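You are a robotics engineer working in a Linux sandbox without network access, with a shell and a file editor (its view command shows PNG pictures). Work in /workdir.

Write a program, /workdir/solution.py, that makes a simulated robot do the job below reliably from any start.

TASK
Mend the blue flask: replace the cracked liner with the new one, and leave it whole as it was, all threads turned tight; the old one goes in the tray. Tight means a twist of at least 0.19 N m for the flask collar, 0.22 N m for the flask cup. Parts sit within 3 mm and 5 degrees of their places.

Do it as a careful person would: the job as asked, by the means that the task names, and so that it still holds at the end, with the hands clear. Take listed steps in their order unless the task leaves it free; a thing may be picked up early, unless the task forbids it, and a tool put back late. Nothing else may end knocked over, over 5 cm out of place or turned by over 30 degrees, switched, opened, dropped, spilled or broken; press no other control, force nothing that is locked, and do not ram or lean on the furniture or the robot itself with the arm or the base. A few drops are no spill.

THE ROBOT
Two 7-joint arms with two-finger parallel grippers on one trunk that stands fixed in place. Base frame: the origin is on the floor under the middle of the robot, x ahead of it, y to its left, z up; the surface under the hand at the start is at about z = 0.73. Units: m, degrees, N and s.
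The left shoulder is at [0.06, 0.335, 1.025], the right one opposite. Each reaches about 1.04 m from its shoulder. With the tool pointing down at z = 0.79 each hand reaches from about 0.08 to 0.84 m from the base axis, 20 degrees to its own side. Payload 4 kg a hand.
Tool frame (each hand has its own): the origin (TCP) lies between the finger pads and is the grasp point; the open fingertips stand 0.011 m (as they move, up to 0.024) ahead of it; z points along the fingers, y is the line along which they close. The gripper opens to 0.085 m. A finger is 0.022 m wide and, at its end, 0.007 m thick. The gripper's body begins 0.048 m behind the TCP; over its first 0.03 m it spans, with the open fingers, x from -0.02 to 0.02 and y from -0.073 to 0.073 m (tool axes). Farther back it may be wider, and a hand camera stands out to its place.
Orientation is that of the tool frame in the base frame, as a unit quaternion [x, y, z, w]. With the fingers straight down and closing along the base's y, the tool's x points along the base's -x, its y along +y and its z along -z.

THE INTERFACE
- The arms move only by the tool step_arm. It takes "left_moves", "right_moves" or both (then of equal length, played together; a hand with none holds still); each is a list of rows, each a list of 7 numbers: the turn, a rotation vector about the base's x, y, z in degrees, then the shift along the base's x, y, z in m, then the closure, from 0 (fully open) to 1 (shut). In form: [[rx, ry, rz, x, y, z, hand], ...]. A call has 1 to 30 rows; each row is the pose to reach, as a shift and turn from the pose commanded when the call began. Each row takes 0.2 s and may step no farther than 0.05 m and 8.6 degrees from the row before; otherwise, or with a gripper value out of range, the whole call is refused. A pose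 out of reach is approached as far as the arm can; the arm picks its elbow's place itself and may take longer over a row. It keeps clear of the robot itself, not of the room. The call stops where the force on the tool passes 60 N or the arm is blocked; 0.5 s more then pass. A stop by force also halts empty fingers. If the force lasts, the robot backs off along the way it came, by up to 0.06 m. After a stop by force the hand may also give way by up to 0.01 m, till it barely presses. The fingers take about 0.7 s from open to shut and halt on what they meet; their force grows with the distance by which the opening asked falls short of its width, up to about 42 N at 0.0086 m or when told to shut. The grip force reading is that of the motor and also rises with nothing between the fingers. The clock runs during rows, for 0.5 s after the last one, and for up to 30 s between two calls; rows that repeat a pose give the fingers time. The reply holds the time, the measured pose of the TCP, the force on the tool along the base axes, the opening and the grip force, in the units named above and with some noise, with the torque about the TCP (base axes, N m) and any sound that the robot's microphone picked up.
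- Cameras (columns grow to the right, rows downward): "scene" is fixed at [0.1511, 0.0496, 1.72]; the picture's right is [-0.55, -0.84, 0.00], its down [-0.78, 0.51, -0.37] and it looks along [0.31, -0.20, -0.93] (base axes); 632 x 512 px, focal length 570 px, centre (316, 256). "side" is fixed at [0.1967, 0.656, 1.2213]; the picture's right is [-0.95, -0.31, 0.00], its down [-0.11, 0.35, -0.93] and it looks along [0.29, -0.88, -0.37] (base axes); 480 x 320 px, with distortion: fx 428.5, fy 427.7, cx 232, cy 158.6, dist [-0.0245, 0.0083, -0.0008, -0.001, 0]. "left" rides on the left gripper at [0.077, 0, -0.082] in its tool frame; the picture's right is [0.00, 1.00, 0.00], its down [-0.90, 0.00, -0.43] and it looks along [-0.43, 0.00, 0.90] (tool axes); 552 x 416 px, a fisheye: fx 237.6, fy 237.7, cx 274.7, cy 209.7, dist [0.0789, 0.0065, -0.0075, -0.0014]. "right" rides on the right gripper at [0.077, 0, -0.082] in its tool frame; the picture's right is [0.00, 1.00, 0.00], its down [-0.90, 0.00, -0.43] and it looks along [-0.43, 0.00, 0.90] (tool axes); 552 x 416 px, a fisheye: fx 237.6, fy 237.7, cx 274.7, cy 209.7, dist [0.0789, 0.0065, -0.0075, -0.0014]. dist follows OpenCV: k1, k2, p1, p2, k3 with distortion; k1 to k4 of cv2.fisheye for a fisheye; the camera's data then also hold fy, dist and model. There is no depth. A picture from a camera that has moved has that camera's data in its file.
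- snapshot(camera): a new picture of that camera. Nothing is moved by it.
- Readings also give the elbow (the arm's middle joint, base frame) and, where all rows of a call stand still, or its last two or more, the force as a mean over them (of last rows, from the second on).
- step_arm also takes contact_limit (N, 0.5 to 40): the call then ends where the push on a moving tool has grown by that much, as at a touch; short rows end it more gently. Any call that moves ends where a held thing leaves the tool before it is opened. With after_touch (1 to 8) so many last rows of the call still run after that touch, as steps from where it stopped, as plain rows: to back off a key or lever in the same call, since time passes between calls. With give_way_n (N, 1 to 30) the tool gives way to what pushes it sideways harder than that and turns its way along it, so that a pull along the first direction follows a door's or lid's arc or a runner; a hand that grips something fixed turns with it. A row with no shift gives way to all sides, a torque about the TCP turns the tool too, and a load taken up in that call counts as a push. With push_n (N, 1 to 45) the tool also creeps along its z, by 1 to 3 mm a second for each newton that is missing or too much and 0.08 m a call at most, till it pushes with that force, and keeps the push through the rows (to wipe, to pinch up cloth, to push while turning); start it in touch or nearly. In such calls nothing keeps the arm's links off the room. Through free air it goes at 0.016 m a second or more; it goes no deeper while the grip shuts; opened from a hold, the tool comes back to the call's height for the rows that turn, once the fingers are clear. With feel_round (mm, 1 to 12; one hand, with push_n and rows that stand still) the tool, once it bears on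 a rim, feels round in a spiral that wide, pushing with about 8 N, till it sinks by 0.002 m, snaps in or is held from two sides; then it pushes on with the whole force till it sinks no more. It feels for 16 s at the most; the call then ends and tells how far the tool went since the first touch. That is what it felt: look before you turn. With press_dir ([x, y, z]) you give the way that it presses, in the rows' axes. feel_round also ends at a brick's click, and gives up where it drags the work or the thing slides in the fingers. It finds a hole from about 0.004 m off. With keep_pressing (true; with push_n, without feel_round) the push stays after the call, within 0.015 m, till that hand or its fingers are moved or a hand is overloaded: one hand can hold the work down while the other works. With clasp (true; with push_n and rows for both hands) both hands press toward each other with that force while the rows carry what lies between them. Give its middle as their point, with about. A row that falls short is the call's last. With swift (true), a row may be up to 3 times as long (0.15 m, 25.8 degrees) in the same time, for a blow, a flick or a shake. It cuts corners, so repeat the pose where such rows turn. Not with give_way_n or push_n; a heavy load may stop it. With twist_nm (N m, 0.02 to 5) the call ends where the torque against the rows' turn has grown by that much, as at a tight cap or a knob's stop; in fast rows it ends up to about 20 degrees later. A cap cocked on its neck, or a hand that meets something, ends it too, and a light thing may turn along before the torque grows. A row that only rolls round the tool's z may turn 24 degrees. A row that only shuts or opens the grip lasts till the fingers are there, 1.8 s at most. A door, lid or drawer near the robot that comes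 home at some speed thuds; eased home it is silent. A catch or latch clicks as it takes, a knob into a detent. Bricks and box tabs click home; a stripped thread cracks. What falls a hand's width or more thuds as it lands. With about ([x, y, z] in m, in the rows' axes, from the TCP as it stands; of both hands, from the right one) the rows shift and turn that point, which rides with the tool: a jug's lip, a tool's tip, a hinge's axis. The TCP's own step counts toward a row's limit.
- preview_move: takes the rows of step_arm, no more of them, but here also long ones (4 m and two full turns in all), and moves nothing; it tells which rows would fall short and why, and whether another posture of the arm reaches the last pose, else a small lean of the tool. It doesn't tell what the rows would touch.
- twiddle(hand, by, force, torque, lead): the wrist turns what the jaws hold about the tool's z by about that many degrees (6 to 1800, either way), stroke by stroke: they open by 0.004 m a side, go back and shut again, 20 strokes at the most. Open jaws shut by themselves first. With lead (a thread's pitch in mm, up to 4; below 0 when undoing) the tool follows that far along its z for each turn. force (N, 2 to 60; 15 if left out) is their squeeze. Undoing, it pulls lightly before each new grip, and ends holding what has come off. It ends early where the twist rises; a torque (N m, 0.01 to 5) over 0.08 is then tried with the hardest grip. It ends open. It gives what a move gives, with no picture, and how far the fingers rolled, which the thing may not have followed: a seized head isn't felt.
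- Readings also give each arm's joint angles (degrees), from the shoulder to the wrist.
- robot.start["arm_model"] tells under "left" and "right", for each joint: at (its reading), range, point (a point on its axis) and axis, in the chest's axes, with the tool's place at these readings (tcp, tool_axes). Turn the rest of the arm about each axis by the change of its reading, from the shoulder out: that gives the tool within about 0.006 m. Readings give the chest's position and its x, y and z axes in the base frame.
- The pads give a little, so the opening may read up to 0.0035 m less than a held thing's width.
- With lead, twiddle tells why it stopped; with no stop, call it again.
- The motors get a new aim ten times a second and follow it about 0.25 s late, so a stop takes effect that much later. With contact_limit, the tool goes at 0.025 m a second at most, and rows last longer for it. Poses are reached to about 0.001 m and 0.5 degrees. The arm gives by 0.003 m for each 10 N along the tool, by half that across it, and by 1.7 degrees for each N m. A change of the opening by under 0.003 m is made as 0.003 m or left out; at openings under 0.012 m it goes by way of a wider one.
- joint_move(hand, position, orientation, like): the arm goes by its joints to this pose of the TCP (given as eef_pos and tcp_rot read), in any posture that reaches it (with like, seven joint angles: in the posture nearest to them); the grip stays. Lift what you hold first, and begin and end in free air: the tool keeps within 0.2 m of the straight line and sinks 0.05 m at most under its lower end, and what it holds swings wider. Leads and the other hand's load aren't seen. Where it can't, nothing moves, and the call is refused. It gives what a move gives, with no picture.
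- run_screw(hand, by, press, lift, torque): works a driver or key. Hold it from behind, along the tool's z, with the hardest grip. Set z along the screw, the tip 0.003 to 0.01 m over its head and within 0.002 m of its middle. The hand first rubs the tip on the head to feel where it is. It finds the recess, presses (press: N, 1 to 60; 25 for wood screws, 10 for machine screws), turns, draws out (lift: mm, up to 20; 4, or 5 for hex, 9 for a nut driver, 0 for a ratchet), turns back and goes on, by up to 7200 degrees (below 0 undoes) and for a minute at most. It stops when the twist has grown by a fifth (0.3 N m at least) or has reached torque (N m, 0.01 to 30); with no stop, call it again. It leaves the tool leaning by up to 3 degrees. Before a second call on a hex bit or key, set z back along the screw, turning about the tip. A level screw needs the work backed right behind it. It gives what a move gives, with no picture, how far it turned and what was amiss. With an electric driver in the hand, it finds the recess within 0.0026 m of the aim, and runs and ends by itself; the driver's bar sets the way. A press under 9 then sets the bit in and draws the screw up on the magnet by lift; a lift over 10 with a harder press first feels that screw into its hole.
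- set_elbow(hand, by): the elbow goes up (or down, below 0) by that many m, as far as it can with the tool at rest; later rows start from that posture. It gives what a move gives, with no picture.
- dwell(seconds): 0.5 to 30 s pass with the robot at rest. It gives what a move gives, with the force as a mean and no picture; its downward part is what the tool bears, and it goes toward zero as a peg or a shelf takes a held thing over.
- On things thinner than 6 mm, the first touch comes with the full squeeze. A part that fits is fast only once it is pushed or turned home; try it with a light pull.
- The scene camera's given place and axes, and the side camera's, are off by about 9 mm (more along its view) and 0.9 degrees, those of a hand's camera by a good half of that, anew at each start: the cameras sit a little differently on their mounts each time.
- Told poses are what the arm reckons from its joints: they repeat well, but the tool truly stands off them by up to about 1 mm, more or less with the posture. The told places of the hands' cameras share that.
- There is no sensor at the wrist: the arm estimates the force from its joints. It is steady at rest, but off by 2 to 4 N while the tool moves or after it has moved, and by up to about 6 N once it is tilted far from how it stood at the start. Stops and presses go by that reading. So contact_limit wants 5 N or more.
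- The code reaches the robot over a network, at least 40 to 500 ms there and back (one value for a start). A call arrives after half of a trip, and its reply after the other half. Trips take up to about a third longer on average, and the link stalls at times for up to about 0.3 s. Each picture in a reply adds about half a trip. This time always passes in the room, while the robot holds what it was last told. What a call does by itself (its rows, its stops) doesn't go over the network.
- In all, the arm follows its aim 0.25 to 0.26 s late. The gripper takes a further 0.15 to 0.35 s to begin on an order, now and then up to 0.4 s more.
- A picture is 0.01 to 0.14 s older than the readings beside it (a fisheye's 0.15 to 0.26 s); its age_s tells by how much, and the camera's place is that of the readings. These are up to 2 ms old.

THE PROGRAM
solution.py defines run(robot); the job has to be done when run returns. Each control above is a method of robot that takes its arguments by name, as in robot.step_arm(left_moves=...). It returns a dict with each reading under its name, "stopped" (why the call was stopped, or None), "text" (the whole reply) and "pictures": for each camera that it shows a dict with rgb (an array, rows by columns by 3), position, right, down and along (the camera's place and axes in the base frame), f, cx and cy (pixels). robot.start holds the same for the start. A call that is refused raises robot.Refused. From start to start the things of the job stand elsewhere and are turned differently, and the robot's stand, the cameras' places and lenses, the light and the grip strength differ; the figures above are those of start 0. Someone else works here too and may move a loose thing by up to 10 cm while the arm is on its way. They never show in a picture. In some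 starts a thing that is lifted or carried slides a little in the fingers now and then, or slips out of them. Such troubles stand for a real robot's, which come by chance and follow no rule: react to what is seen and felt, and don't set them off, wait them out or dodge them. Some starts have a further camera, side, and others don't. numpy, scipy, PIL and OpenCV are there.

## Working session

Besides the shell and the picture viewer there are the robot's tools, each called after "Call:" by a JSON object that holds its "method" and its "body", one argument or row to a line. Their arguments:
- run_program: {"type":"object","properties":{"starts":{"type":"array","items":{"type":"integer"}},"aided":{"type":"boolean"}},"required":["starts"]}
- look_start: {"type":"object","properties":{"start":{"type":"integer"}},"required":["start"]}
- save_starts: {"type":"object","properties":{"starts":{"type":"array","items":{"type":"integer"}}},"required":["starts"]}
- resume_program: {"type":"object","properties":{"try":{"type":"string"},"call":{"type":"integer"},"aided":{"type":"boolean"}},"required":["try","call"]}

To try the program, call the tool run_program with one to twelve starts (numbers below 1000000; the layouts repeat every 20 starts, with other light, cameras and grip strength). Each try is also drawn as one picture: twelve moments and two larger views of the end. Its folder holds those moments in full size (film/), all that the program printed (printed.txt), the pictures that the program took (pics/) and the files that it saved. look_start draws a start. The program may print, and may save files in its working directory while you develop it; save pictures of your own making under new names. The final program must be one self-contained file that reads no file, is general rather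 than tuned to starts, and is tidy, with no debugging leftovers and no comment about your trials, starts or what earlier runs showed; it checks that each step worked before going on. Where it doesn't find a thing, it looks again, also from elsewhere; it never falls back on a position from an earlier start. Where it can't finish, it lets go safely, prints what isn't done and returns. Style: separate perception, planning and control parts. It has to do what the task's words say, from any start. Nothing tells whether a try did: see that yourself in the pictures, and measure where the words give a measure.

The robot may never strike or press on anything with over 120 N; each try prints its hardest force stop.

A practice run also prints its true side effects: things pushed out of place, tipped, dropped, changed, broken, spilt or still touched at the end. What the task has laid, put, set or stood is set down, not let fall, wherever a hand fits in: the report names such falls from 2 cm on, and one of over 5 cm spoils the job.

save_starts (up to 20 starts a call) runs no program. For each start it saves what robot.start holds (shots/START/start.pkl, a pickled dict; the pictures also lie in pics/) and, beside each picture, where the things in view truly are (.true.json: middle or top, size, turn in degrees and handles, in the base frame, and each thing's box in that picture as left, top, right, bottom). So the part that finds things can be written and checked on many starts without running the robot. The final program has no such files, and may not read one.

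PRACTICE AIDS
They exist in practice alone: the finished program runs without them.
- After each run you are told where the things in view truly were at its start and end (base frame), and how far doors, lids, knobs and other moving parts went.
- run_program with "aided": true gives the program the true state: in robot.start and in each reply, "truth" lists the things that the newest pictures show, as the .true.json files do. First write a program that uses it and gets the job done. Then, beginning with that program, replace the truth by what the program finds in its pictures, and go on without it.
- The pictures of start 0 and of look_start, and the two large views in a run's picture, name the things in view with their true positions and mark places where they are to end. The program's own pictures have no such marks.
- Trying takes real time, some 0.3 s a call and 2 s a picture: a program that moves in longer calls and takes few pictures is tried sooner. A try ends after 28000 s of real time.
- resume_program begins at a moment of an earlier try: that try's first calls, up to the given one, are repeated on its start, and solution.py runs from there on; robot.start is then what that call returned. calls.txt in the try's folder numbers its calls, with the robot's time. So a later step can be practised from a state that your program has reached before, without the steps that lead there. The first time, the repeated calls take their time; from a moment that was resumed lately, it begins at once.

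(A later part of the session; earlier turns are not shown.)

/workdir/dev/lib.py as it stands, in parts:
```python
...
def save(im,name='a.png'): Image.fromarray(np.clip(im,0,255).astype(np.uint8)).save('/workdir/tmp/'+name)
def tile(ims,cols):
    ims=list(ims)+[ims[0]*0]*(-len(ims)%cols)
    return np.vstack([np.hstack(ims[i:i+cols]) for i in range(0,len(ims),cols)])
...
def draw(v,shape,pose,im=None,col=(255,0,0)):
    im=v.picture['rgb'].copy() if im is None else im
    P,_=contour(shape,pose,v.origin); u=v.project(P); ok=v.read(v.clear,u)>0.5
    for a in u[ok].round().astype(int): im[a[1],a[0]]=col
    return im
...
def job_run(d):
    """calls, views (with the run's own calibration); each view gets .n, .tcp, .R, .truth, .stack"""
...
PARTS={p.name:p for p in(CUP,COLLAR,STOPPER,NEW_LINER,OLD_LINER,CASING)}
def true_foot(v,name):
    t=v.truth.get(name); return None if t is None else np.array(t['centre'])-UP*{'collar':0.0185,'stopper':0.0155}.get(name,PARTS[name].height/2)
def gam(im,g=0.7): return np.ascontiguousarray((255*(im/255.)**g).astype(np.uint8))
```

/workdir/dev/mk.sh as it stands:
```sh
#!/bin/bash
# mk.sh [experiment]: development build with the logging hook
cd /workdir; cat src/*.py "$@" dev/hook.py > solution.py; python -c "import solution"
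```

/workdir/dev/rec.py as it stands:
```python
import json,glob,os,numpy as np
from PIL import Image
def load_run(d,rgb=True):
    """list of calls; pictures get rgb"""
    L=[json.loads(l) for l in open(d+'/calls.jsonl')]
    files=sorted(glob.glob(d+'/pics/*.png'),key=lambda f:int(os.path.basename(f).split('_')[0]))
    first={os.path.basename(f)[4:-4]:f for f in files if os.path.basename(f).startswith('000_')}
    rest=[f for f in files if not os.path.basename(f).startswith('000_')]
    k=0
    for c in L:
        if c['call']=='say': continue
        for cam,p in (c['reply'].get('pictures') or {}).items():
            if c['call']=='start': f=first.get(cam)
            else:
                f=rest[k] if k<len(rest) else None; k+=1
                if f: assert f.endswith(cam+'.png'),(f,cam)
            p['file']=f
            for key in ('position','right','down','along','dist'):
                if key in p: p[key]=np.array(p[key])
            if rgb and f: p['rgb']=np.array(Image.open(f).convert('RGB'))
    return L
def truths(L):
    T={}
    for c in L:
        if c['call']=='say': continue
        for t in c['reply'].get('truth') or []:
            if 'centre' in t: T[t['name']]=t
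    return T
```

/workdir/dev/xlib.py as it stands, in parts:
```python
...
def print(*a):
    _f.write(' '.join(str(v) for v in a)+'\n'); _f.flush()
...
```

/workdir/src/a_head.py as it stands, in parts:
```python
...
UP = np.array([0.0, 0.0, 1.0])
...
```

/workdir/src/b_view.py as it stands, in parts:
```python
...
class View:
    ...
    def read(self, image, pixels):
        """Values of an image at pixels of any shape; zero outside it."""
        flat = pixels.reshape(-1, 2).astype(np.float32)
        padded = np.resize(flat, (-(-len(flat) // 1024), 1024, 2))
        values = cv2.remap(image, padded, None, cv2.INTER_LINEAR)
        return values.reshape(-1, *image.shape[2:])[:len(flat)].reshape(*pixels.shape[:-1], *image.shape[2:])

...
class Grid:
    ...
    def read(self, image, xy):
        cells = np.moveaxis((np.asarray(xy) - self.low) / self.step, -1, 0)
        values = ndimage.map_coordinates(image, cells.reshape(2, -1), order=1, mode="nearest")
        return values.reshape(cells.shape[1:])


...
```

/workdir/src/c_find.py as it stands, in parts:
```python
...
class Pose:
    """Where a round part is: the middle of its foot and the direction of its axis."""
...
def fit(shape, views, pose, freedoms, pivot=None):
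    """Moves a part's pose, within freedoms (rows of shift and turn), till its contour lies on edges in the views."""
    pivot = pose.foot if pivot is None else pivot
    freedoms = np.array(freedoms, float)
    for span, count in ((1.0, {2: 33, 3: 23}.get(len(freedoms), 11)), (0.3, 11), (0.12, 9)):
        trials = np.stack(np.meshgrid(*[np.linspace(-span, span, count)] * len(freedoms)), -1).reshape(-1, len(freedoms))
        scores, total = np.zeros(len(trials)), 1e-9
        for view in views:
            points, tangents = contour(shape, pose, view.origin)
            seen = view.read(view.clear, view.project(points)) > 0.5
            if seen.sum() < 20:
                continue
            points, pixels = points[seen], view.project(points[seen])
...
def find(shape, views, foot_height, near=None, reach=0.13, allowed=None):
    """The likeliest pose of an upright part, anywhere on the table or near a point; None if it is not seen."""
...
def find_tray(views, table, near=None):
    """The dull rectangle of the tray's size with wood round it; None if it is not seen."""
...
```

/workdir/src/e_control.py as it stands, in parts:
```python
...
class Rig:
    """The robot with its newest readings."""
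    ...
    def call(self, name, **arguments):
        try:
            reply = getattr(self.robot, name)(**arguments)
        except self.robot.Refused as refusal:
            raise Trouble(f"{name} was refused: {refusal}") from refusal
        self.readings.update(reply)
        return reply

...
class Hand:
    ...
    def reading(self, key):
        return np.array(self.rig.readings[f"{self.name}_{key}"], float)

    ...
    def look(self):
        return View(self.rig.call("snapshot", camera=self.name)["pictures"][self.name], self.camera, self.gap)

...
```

View /workdir/tmp/a.png

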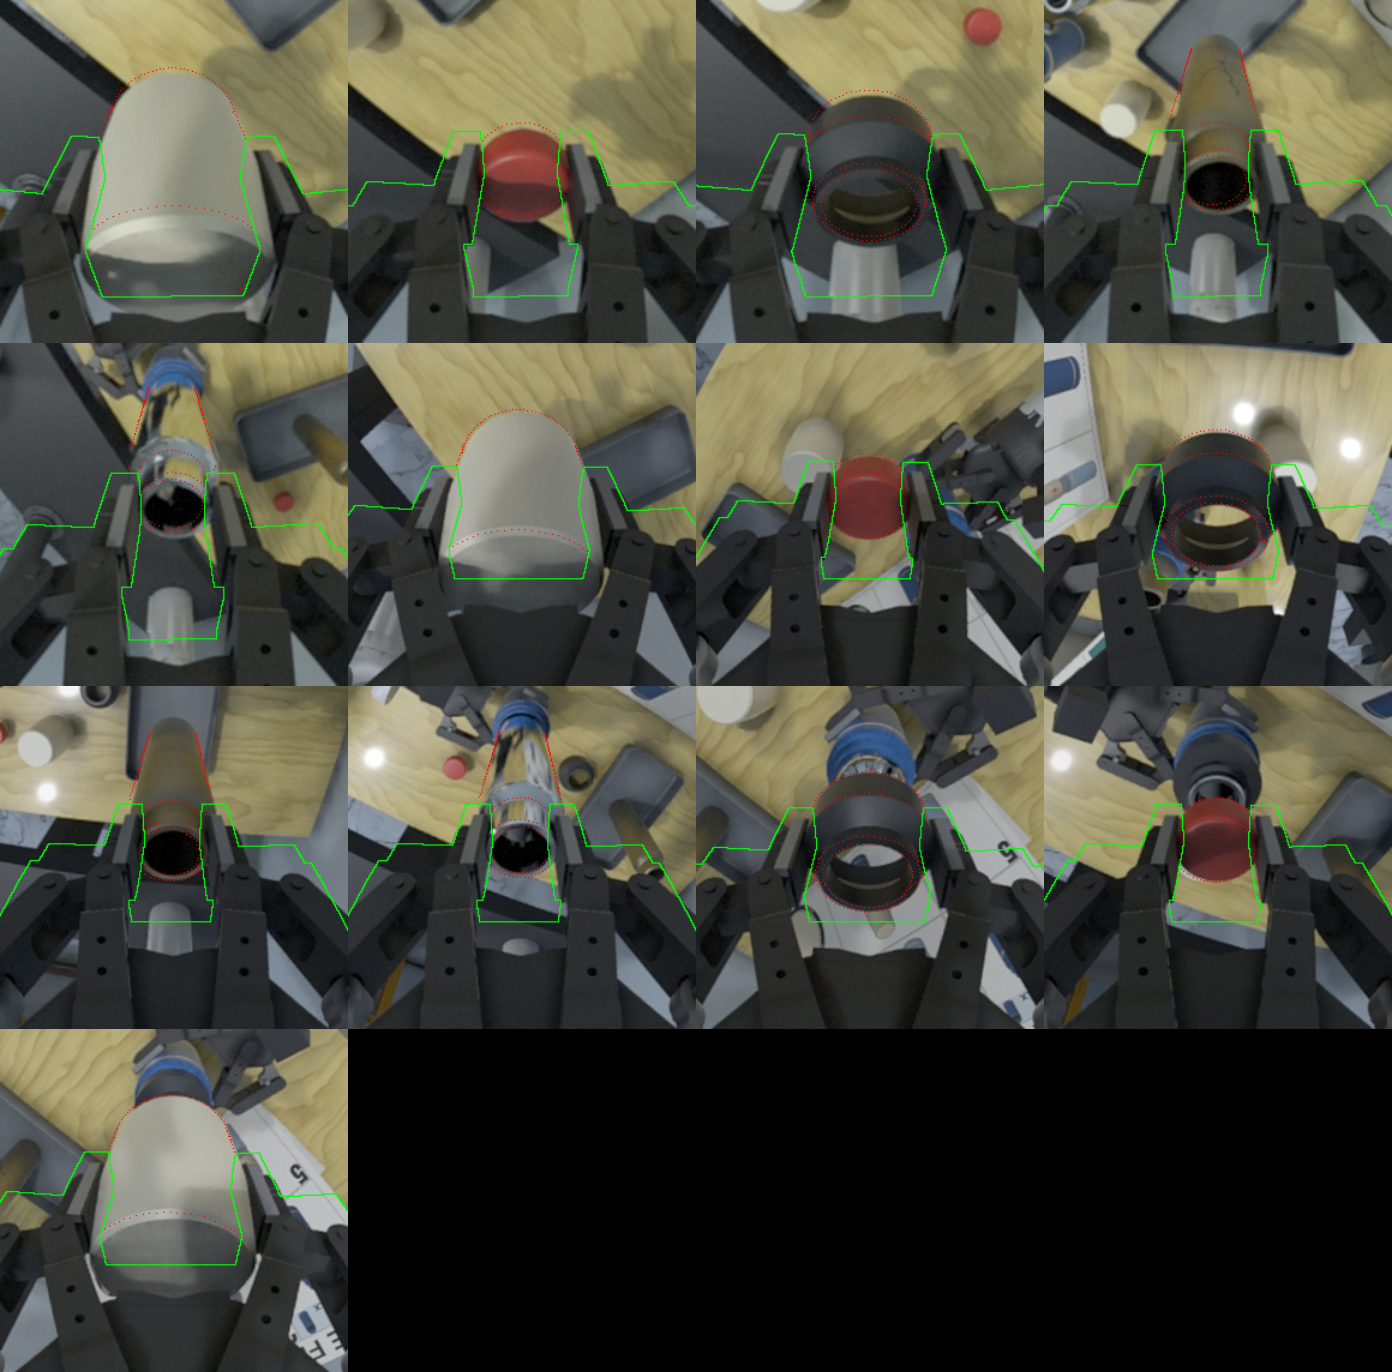

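```bash
cd /workdir; cat > dev/t8.py <<'EOF'
exec(open('/workdir/dev/lib.py').read())
np.set_printoptions(precision=4)
for d in sorted(glob.glob('/workdir/runs/01[34]*'))[::2]:
    c=json.loads(open(d+'/calls.jsonl').readline())['reply']
    for h in('right',):
        p=c['pictures'][h]; R=Rotation.from_quat(c[h+'_tcp_rot']).as_matrix()
        print(d[-3:],R.T@(np.array(p['position'])-c[h+'_eef_pos']),R.T@np.array(p['along']),R.T@np.array(p['right']),round(p['f'],1),p['cx'],p['cy'])
EOF
python dev/t8.py; for s in 120 121 125 129; do python dev/show.py 014_start$s 0 20 | grep "cal "; done
```

```text
110 [ 0.0769 -0.0004 -0.0816] [-0.4307  0.0002  0.9025] [ 0.0001  1.     -0.0002] 237.6 274.7 209.7
112 [ 0.0766  0.     -0.0816] [-0.4302 -0.0003  0.9028] [0.0008 1.     0.0008] 237.6 274.7 209.7
114 [ 0.0767 -0.0001 -0.0815] [-0.429   0.001   0.9034] [ 0.0017  1.     -0.0003] 237.6 274.7 209.7
116 [ 0.0773 -0.0001 -0.0816] [-0.4295  0.0018  0.9031] [ 0.0017  1.     -0.0012] 237.6 274.7 209.7
118 [ 0.0771 -0.0001 -0.0817] [-0.43    0.0014  0.9028] [-0.0001  1.     -0.0015] 237.6 274.7 209.7
rt9 [ 0.077  -0.0003 -0.0816] [-0.4301  0.0007  0.9028] [ 0.0003  1.     -0.0006] 237.6 274.7 209.7
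121 [ 0.077   0.0005 -0.0819] [-0.4296 -0.0005  0.903 ] [-0.0004  1.      0.0004] 237.6 274.7 209.7
129 [ 0.0769 -0.0001 -0.0816] [-0.4304  0.0033  0.9027] [ 0.002   1.     -0.0027] 237.6 274.7 209.7
18 30s cal 0.7297992328846755 [-0.0774  0.4015 -0.241  -0.0008 -0.0029  0.0046] [0.0871 0.4776] [ 0.0636  0.0696 -0.3479  0.0008  0.0015 -0.0196] [0.0813 0.4507]
18 34s cal 0.7305511123637219 [ 0.4934  0.2889  0.1245 -0.0019 -0.0006  0.0009] [0.1079 0.5765] [ 0.4456  0.2971  0.0173  0.     -0.0013  0.0004] [0.0712 0.5204]
18 27s cal 0.7296953909863223 [ 0.2659 -0.8836 -0.13    0.0008 -0.002   0.0028] [0.0985 0.4731] [-0.1213  0.2471  0.1042  0.0071 -0.0059 -0.0209] [0.0787 0.4197]
18 34s cal 0.7306628215438191 [ 0.3579  0.0514  0.7241 -0.0009  0.0003 -0.0053] [0.1232 0.5294] [-0.338  -0.2936  0.1199  0.0038  0.0013  0.0059] [0.0957 0.4778]
```

```bash
cd /workdir; sed -i 's/{2: 33, 3: 23}.get(len(freedoms), 11)/{1: 41, 2: 33, 3: 23}[len(freedoms)]/' src/c_find.py; cat > dev/t9.py <<'EOF'
exec(open('/workdir/dev/lib.py').read())
np.set_printoptions(precision=1)
for d in sys.argv[1:]:
    L,V=job_run(d); names={c['n']:c['text'][5:].split(' nominal')[0] for c in L if c['call']=='say' and c['text'].startswith('load')}
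    for v in V:
        if v.n in names:
            p=PARTS[names[v.n]]; f=true_foot(v,p.name); x,y,z=v.R.T
            if f is None: continue
            nom=Pose(v.tcp+p.grip_height*z,-z); tool=lambda q:v.R.T@(q-nom.foot)*1000
            a=fit(p,[v],replace(nom,foot=nom.foot+0.007*z),[(*(0.011*z),0,0,0)])
            b=fit(p,[v],a,[(*(0.002*z),0,0,0),(*(0.002*x),0,0,0),(*(0.002*y),0,0,0)])
            c=fit(p,[v],replace(nom,foot=nom.foot+0.007*z),[(*(0.011*z),0,0,0),(*(0.0015*y),0,0,0)])
            print(d[-3:],f'{p.name:14}','true',tool(f),'z',tool(a.foot)[2:],round(a.quality,2),'xyz',tool(b.foot),round(b.quality,2),'yz',tool(c.foot),round(c.quality,2))
EOF
python dev/t9.py 014_start12{0,1,5,9}
```

```text
120 cup            true [ 0.3 -0.5 -1. ] z [-4.] 0.43 xyz [-0.4  0.5 -3.6] 0.53 yz [ 0.   0.6 -4. ] 0.51
120 stopper        true [ 0.7 -0.3 -0.1] z [-0.] 0.38 xyz [-1.8  0.8  1.9] 0.54 yz [0.  0.5 0.1] 0.41
120 collar         true [ 0.1  0.1 -0.8] z [-2.] 0.24 xyz [-1.3  0.5 -0.4] 0.38 yz [-0.   0.3 -1.7] 0.25
120 cracked liner  true [-0.2 -0.6 -1.8] z [-1.5] 0.41 xyz [-1.6  0.2 -0. ] 0.47 yz [ 0.  -0.  -1.6] 0.41
120 new liner      true [ 0.2  0.1 -0.2] z [0.2] 0.29 xyz [-0.  -0.   0.2] 0.3 yz [0.  0.  0.1] 0.3
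120 collar         true [ 1.3  0.6 -0.7] z [0.5] 0.26 xyz [-0.4  0.7  0.9] 0.41 yz [0.  0.8 0.5] 0.39
120 stopper        true [ 0.3 -0.6  0.2] z [1.] 0.44 xyz [-0.5  0.5  1.5] 0.5 yz [-0.   0.6  0.8] 0.49
120 cup            true [ 0.6 -0.4 -0.7] z [-2.6] 0.4 xyz [ 0.5  0.5 -3.5] 0.55 yz [-0.   0.6 -2.9] 0.51
121 cup            true [ 1.  -0.4  1.2] z [-1.1] 0.37 xyz [-0.4  0.5 -0.4] 0.5 yz [ 0.   0.7 -4.6] 0.49
121 stopper        true [ 0.1  0.1 -0.1] z [-4.] 0.39 xyz [-1.3  0.9 -2.7] 0.56 yz [-0.   0.8 -4. ] 0.45
121 collar         true [0.2 0.1 2.8] z [-0.3] 0.19 xyz [-1.1  0.9  0.6] 0.35 yz [ 0.   0.9 -0.3] 0.26
121 cracked liner  true [ 0.4 -1.7 -0.8] z [-4.] 0.31 xyz [-1.9  0.5 -2.1] 0.36 yz [-0.   0.3 -3.7] 0.32
121 new liner      true [ 1.6 -0.6  9.7] z [8.1] 0.3 xyz [-2.1  0.9 10.2] 0.46 yz [-0.   1.1  8. ] 0.39
125 cup            true [-0.4 -0.2 -0.7] z [-3.7] 0.29 xyz [ 0.4  1.1 -4.4] 0.57 yz [-0.   1.  -3.9] 0.54
125 stopper        true [1.  0.2 0.2] z [-0.9] 0.38 xyz [-0.2  1.1 -0.7] 0.54 yz [-0.   1.3 -0.9] 0.54
125 collar         true [ 0.3 -0.5 -1.3] z [-2.2] 0.21 xyz [-0.4  0.9 -1.9] 0.3 yz [ 0.   0.9 -2.3] 0.29
125 cracked liner  true [-0.2  0.1  0.3] z [-0.8] 0.26 xyz [-0.4  1.1 -0.4] 0.5 yz [-0.   1.1 -0.6] 0.49
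125 new liner      true [ 0.6 -0.2  0.3] z [-0.] 0.35 xyz [-0.5  0.5  0.3] 0.44 yz [ 0.   0.6 -0.2] 0.43
125 collar         true [ 1.6  0.4 -1. ] z [-0.4] 0.36 xyz [ 0.4  0.4 -0.9] 0.41 yz [-0.   0.4 -0.6] 0.4
129 cup            true [0.7 0.3 0.4] z [-0.5] 0.42 xyz [ 0.2  0.5 -1. ] 0.56 yz [-0.   0.5 -0.9] 0.53
129 stopper        true [0.1 0.7 1.4] z [0.5] 0.43 xyz [-0.9  0.4  1.2] 0.52 yz [0.  0.1 0.5] 0.43
129 collar         true [ 0.7 -0.5 -0.6] z [0.5] 0.26 xyz [ 0.5  0.5 -0.2] 0.37 yz [-0.   0.6  0.5] 0.32
129 cracked liner  true [-0.3  0.2 -0.2] z [-2.4] 0.35 xyz [-1.8  0.4 -0.5] 0.44 yz [-0.  -0.  -2.3] 0.35
129 new liner      true [-33.1   0.7  -1.3] z [7.] 0.2 xyz [-0.2 -1.1  7.2] 0.22 yz [-0.   0.2  7. ] 0.2
129 collar         true [-0.7 -0.2  0.6] z [0.7] 0.31 xyz [-0.7  0.5  1.3] 0.46 yz [-0.   0.5  0.8] 0.39
```

```bash
cd /workdir; cat > dev/t10.py <<'EOF'
exec(open('/workdir/dev/lib.py').read())
ims=[]
for d in sys.argv[1:]:
    L,V=job_run(d)
    for v in V:
        if v.hand=='left' and 'put_on' in v.stack:
            im2=gam(v.picture['rgb'])
            for n in v.truth:
                if n in PARTS and np.linalg.norm(true_foot(v,n)[:2]-v.tcp[:2])<0.02: draw(v,PARTS[n],Pose(true_foot(v,n),UP),im2)
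            ims.append(cv2.resize(im2[0:300,130:420],None,fx=1.2,fy=1.2))
save(tile(ims,5))
EOF
python dev/t10.py 014_start12{0,1,5,9}
```

```text
(no output)
```

View /workdir/tmp/a.png

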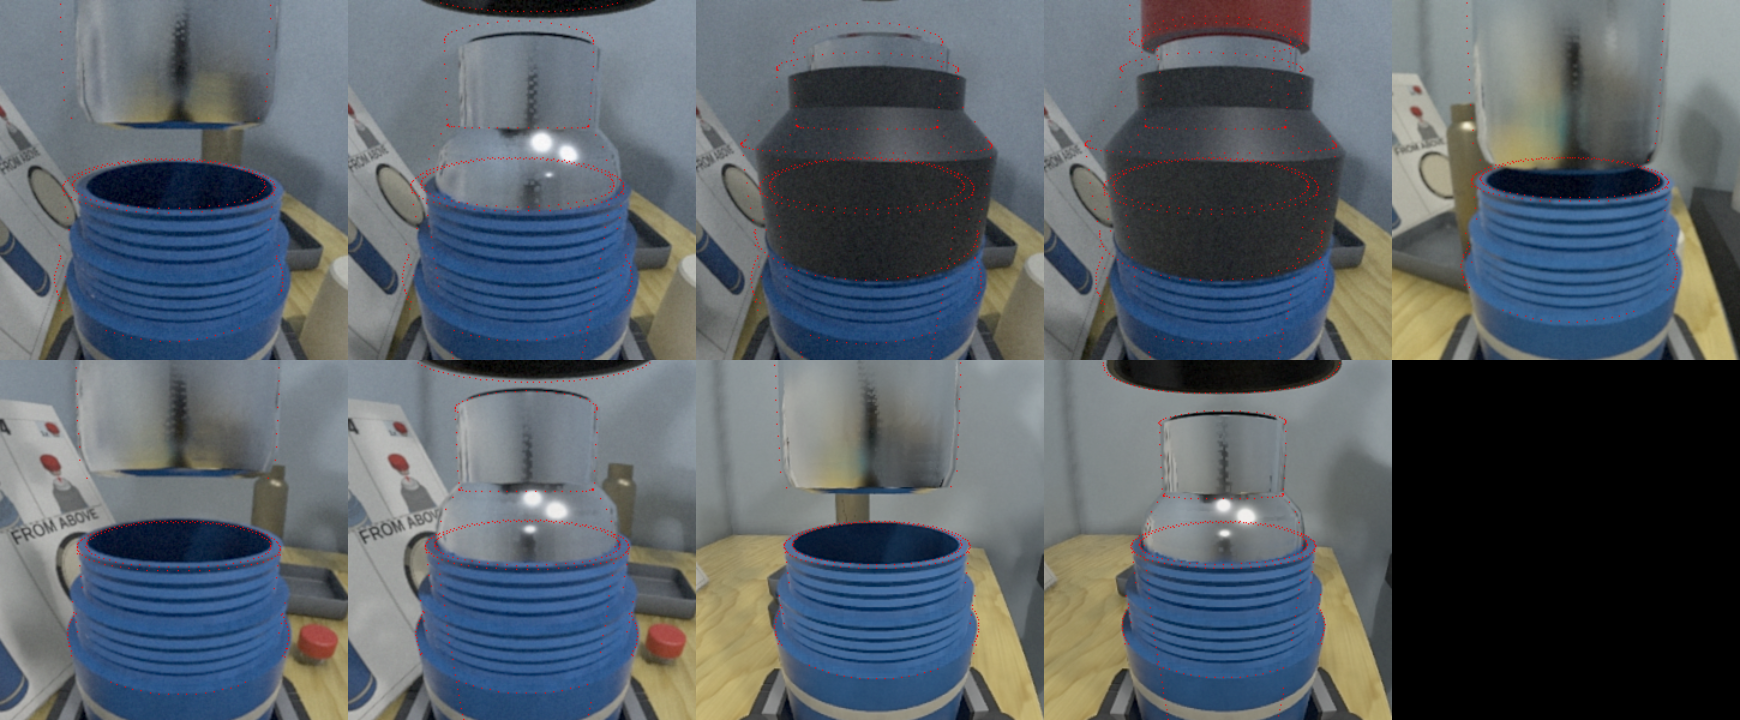

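```bash
cd /workdir; tail -3 runs/014_start125/calls.txt | cut -c1-200; tail -2 runs/014_start129/calls.txt | cut -c1-200; cat > dev/x1.py <<'EOF'
def run(robot):
    rig=Rig(robot); h=rig.right; h.closure=1.0; rig.left.closure=1.0
    rig.left.look()
    r=rig.call('step_arm',right_moves=[[0]*6+[1.0]]*2,push_n=8,feel_round=4)
    print(r['time_s'],r['text'].split('chest axes')[1][50:],r['stopped'],h.position,h.reading('wrist_force'))
    rig.left.look()
EOF
dev/mk.sh dev/x1.py
```

```text
181 373.2 s snapshot
182 373.6 s snapshot
183 377.1 s step_arm
184 415.4 s snapshot
185 419.3 s step_arm
```

Call:
{"method": "resume_program", "body": {
  "try": "014_start125",
  "call": 183,
  "aided": true
}}

```text
start 125: the program ran to its end; ended at 385 s after 3 calls; force stops 0; side effects: vac casing is still touched; vac collar is still touched; picture: runs/015_start125/film.png
truly, at the start (base frame, m): flask casing middle [0.453, 0.132, 0.805], turned -162.0 degrees; new liner middle [0.33, 0.096, 0.817], turned -113.0 degrees; flask cup middle [0.453, 0.132, 0.896], turned -162.0 degrees; tray top [0.415, -0.19, 0.734], turned -90.0 degrees; tray middle [0.415, -0.19, 0.745], turned -90.0 degrees; leaflet middle [0.672, 0.069, 0.863], turned -96.0 degrees; lemon box middle [0.465, 0.405, 0.739], turned -4.0 degrees
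truly, at the end (base frame, m): flask casing middle [0.453, 0.132, 0.805], turned -161.0 degrees; new liner middle [0.454, 0.132, 0.825], turned -119.0 degrees; flask stopper middle [0.36, -0.038, 0.745], turned -167.0 degrees; flask collar middle [0.453, 0.132, 0.893], turned -72.0 degrees; flask cup middle [0.461, -0.02, 0.77], turned -10.0 degrees; cracked liner middle [0.416, -0.192, 0.821], turned 170.0 degrees; tray top [0.415, -0.19, 0.734], turned -90.0 degrees; leaflet middle [0.672, 0.069, 0.863], turned -96.0 degrees; lemon box middle [0.465, 0.405, 0.739], turned -4.0 degrees; tray middle [0.415, -0.19, 0.745], turned -90.0 degrees; lime box middle [0.485, 0.485, 0.739], turned 3.0 degrees; teal mailer right inner wall middle [0.345, 0.508, 0.731], turned to -0.0 degrees (shut 90.0, open 0.0); teal mailer right wall top middle [0.345, 0.535, 0.731], turned to -0.0 degrees (shut 90.0, open 0.0); teal mailer right back ear middle [0.417, 0.569, 0.731], turned to 0.0 degrees (shut 90.0, open 0.0)
truly, parts that move: teal mailer right inner wall turns from 90 (shut) to 0 (open) degrees: -0 at the start, -0 to -0 on the way, -0 at the end; teal mailer right wall top turns from 90 (shut) to 0 (open) degrees: -0 at the start, -0 to -0 on the way, -0 at the end; teal mailer right back ear turns from 90 (shut) to 0 (open) degrees: 0 at the start, 0 to 0 on the way, 0 at the end; teal mailer right outer wall turns from 90 (shut) to 0 (open) degrees: -0 at the start, -0 to -0 on the way, -0 at the end; teal mailer right lid wing turns from 90 (shut) to 0 (open) degrees: 0 at the start, 0 to 0 on the way, 0 at the end; teal mailer right front ear turns from 90 (shut) to 0 (open) degrees: -0 at the start, -0 to -0 on the way, -0 at the end; teal mailer back wall turns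 from 90 (shut) to 0 (open) degrees: -0 at the start, -0 to -0 on the way, -0 at the end; teal mailer lid turns from 90 (shut) to 0 (open) degrees: -0 at the start, -0 to -0 on the way, -0 at the end
384.6 0]]
stopped in row 2 (right hand): it sank and bears again, or is held from two sides; the commanded pose is now the measured one stopped in row 2 (right hand): it sank and bears again, or is held from two sides; the commanded pose is now the measured one [0.4541 0.1316 0.8993] [-1.4  0.4  0. ]
```

```bash
cd /workdir; cat > dev/t11.py <<'EOF'
exec(open('/workdir/dev/lib.py').read())
np.set_printoptions(precision=1)
for d in sys.argv[1:]:
    L,V=job_run(d); T={}; groups=[]
    for v in V:
        T={**T,**v.truth}; v.T=T
        if v.hand=='right' and 'measure_flask' in v.stack:
            if groups and len(groups[-1])==1 and 'measure_flask' in groups[-1][0].stack: groups[-1].append(v)
            else: groups.append([v])
        elif v.hand=='right' and ('set_down' in v.stack or 'take_hold' in v.stack): groups.append([v])
    for g in groups:
        out=[]; v=g[-1]
        for n,t in v.T.items():
            if n in PARTS and n!='casing' and t['centre'][2]-PARTS[n].height/2<0.7365:
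                log=[]; say=lambda *a:log.append(a)
                z=v.table+0.004*(n=='cracked liner')
                find(PARTS[n],g,z,np.array(t['centre'][:2])+(0.03,0.02))
                c=[(s,np.linalg.norm(np.array(xy)-t['centre'][:2])*1000) for s,q,xy in log[0][3]]
                good=[x for x in c if x[1]<6]; bad=[x[0] for x in c if x[1]>=6]
                out.append(f"{n[:4]} {'%.2f(%.1f)'%good[0] if good else '----'}/{max(bad,default=0):.2f}")
        log=[]; say=lambda *a:log.append(a); t=v.T['tray']; t0=time.time(); tr=find_tray(g,v.table,np.array(t['centre'][:2])+(0.03,0.02))
        print(d[-3:],v.n,len(g),*out,'tray',log[0][1],log[0][2] and (log[0][2].xy-t['centre'][:2])*1000,'%.1fs'%(time.time()-t0))
EOF
python dev/t11.py 014_start12{0,1,5,9}
```

```text
120 21 1 new  ----/0.05 tray 1.0 [ 3.3 -1.3] 0.4s
120 34 2 new  ----/0.08 tray 0.93 [2. 0.] 0.4s
120 56 1 new  ----/0.04 tray 0.76 [ 50. -38.] 0.4s
120 67 2 new  ----/0.08 cup 0.50(1.0)/0.00 tray 0.91 [2. 0.] 0.4s
120 76 1 new  0.44(1.6)/0.00 cup 0.45(0.3)/0.16 tray 0.31 [-72.  98.] 0.4s
120 86 2 new  ----/0.07 cup 0.51(0.7)/0.00 stop 0.52(0.9)/0.00 tray 0.94 [-2.  2.] 0.4s
120 117 1 new  ----/0.00 cup ----/0.14 stop ----/0.00 tray 0.98 [2. 0.] 0.4s
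120 129 2 new  ----/0.07 cup 0.53(0.7)/0.00 stop 0.47(0.9)/0.00 coll 0.43(0.4)/0.04 tray 0.9 [2. 0.] 0.4s
120 137 1 new  0.27(1.6)/0.00 cup 0.54(2.0)/0.21 stop 0.57(2.0)/0.00 coll 0.40(0.7)/0.11 tray 0.71 [12.  -1.3] 0.4s
120 147 2 new  ----/0.08 cup 0.52(0.7)/0.00 stop 0.53(0.9)/0.00 coll 0.43(0.8)/0.08 crac ----/0.11 tray 0.86 [2. 2.] 0.4s
120 170 2 cup 0.53(0.7)/0.00 stop 0.54(0.9)/0.00 coll 0.42(0.6)/0.08 crac ----/0.14 tray 0.86 [2. 2.] 0.4s
120 266 2 cup 0.52(0.7)/0.00 stop 0.48(0.7)/0.00 crac ----/0.08 tray 0.88 [2. 2.] 0.4s
120 291 2 cup 0.52(0.7)/0.00 crac ----/0.08 tray 0.89 [2. 4.] 0.5s
120 377 2 crac ----/0.09 tray 0.86 [2. 2.] 0.5s
121 21 1 new  0.41(1.9)/0.00 tray 0.73 [-2.  2.] 0.4s
121 34 2 new  0.28(3.4)/0.00 tray 0.84 [ 2. -8.] 0.5s
121 55 1 new  ----/0.12 tray 0.98 [ 4. -4.] 0.5s
121 66 2 new  0.29(2.9)/0.00 cup 0.39(3.7)/0.00 tray 0.84 [ 2. -8.] 0.4s
121 75 1 new  ----/0.00 cup 0.54(3.1)/0.12 tray 0.79 [-4.  0.] 0.4s
121 85 2 new  0.30(3.0)/0.00 cup 0.39(3.4)/0.00 stop 0.51(4.7)/0.00 tray 0.81 [ 2. -6.] 0.4s
121 115 1 new  ----/0.00 cup 0.59(2.4)/0.00 stop 0.60(2.7)/0.00 tray 0.82 [ 4. -6.] 0.4s
121 125 2 new  0.30(2.7)/0.00 cup 0.36(3.8)/0.00 stop 0.48(5.9)/0.00 coll 0.35(5.4)/0.11 tray 0.82 [ 2. -8.] 0.4s
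121 134 1 new  0.51(1.6)/0.16 cup 0.53(3.4)/0.00 stop ----/0.00 coll ----/0.13 tray 0.81 [-2.  0.] 0.4s
121 145 2 new  0.30(1.5)/0.00 cup 0.42(3.6)/0.00 stop 0.49(4.7)/0.00 coll 0.38(5.0)/0.11 crac ----/0.10 tray 0.73 [ 2. -4.] 0.4s
125 21 1 new  0.40(1.5)/0.00 tray 0.89 [0. 0.] 0.4s
125 34 2 new  0.40(1.6)/0.00 tray 0.83 [-4. -2.] 0.4s
125 55 1 new  0.44(1.7)/0.16 tray 0.61 [ 38. -36.] 0.4s
125 66 2 new  0.41(1.4)/0.00 cup 0.47(1.8)/0.28 tray 0.84 [-4. -2.] 0.4s
125 74 1 new  0.31(0.8)/0.15 cup 0.56(1.0)/0.12 tray 0.9 [ 4. -4.] 0.4s
125 84 2 new  0.40(1.1)/0.16 cup 0.47(1.8)/0.29 stop 0.58(1.7)/0.00 tray 0.84 [-4.7 -1.3] 0.4s
125 114 1 new  0.54(0.6)/0.00 cup 0.51(1.2)/0.16 stop 0.66(1.8)/0.00 tray 0.94 [ 6. -4.] 0.5s
125 125 2 new  0.41(1.6)/0.16 cup 0.47(1.8)/0.30 stop 0.59(1.8)/0.00 coll 0.31(2.5)/0.07 tray 0.84 [-4. -2.] 0.5s
125 133 1 new  0.42(1.3)/0.17 cup 0.55(0.0)/0.24 stop 0.42(0.5)/0.00 coll 0.37(1.0)/0.10 tray 0.78 [ 4. -2.] 0.4s
125 144 2 new  0.41(1.4)/0.11 cup 0.49(2.0)/0.28 stop 0.57(2.0)/0.00 coll 0.32(2.4)/0.07 crac ----/0.28 tray 0.81 [-4.  2.] 0.4s
125 168 2 cup 0.49(1.9)/0.28 stop 0.58(1.8)/0.00 coll 0.41(2.7)/0.00 crac ----/0.29 tray 0.82 [-4.  2.] 0.4s
129 21 1 new  ----/0.00 tray 0.88 [0.7 1.3] 0.4s
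129 34 2 new  0.37(0.6)/0.00 tray 0.91 [0. 6.] 0.4s
129 56 1 new  0.48(0.7)/0.13 tray 0.79 [8. 0.] 0.4s
129 67 2 new  0.36(0.5)/0.00 cup 0.45(1.4)/0.00 tray 0.91 [2. 6.] 0.4s
129 75 1 new  ----/0.00 cup 0.58(0.0)/0.00 tray 0.98 [4. 0.] 0.4s
129 85 2 new  0.38(0.8)/0.00 cup 0.43(1.4)/0.00 stop 0.54(2.2)/0.00 tray 0.95 [2. 8.] 0.4s
129 116 1 new  ----/0.17 cup 0.59(1.0)/0.00 stop 0.59(1.7)/0.00 tray 0.76 [-4.  0.] 0.4s
129 127 2 new  0.38(0.5)/0.00 cup 0.47(1.1)/0.00 stop 0.56(1.7)/0.00 coll 0.24(1.6)/0.09 tray 0.86 [2. 6.] 0.4s
129 135 1 new  0.44(1.6)/0.11 cup 0.60(0.9)/0.22 stop 0.46(1.5)/0.00 coll 0.50(0.5)/0.12 tray 0.71 [10.  0.] 0.4s
129 146 2 new  0.39(0.7)/0.00 cup 0.45(1.3)/0.00 stop 0.55(1.9)/0.00 coll 0.25(1.8)/0.08 crac ----/0.00 tray 0.85 [-2. 16.] 0.4s
129 170 2 cup 0.46(1.6)/0.00 stop 0.55(1.9)/0.00 coll 0.25(2.2)/0.09 crac ----/0.00 tray 0.87 [-2. 14.] 0.4s
```

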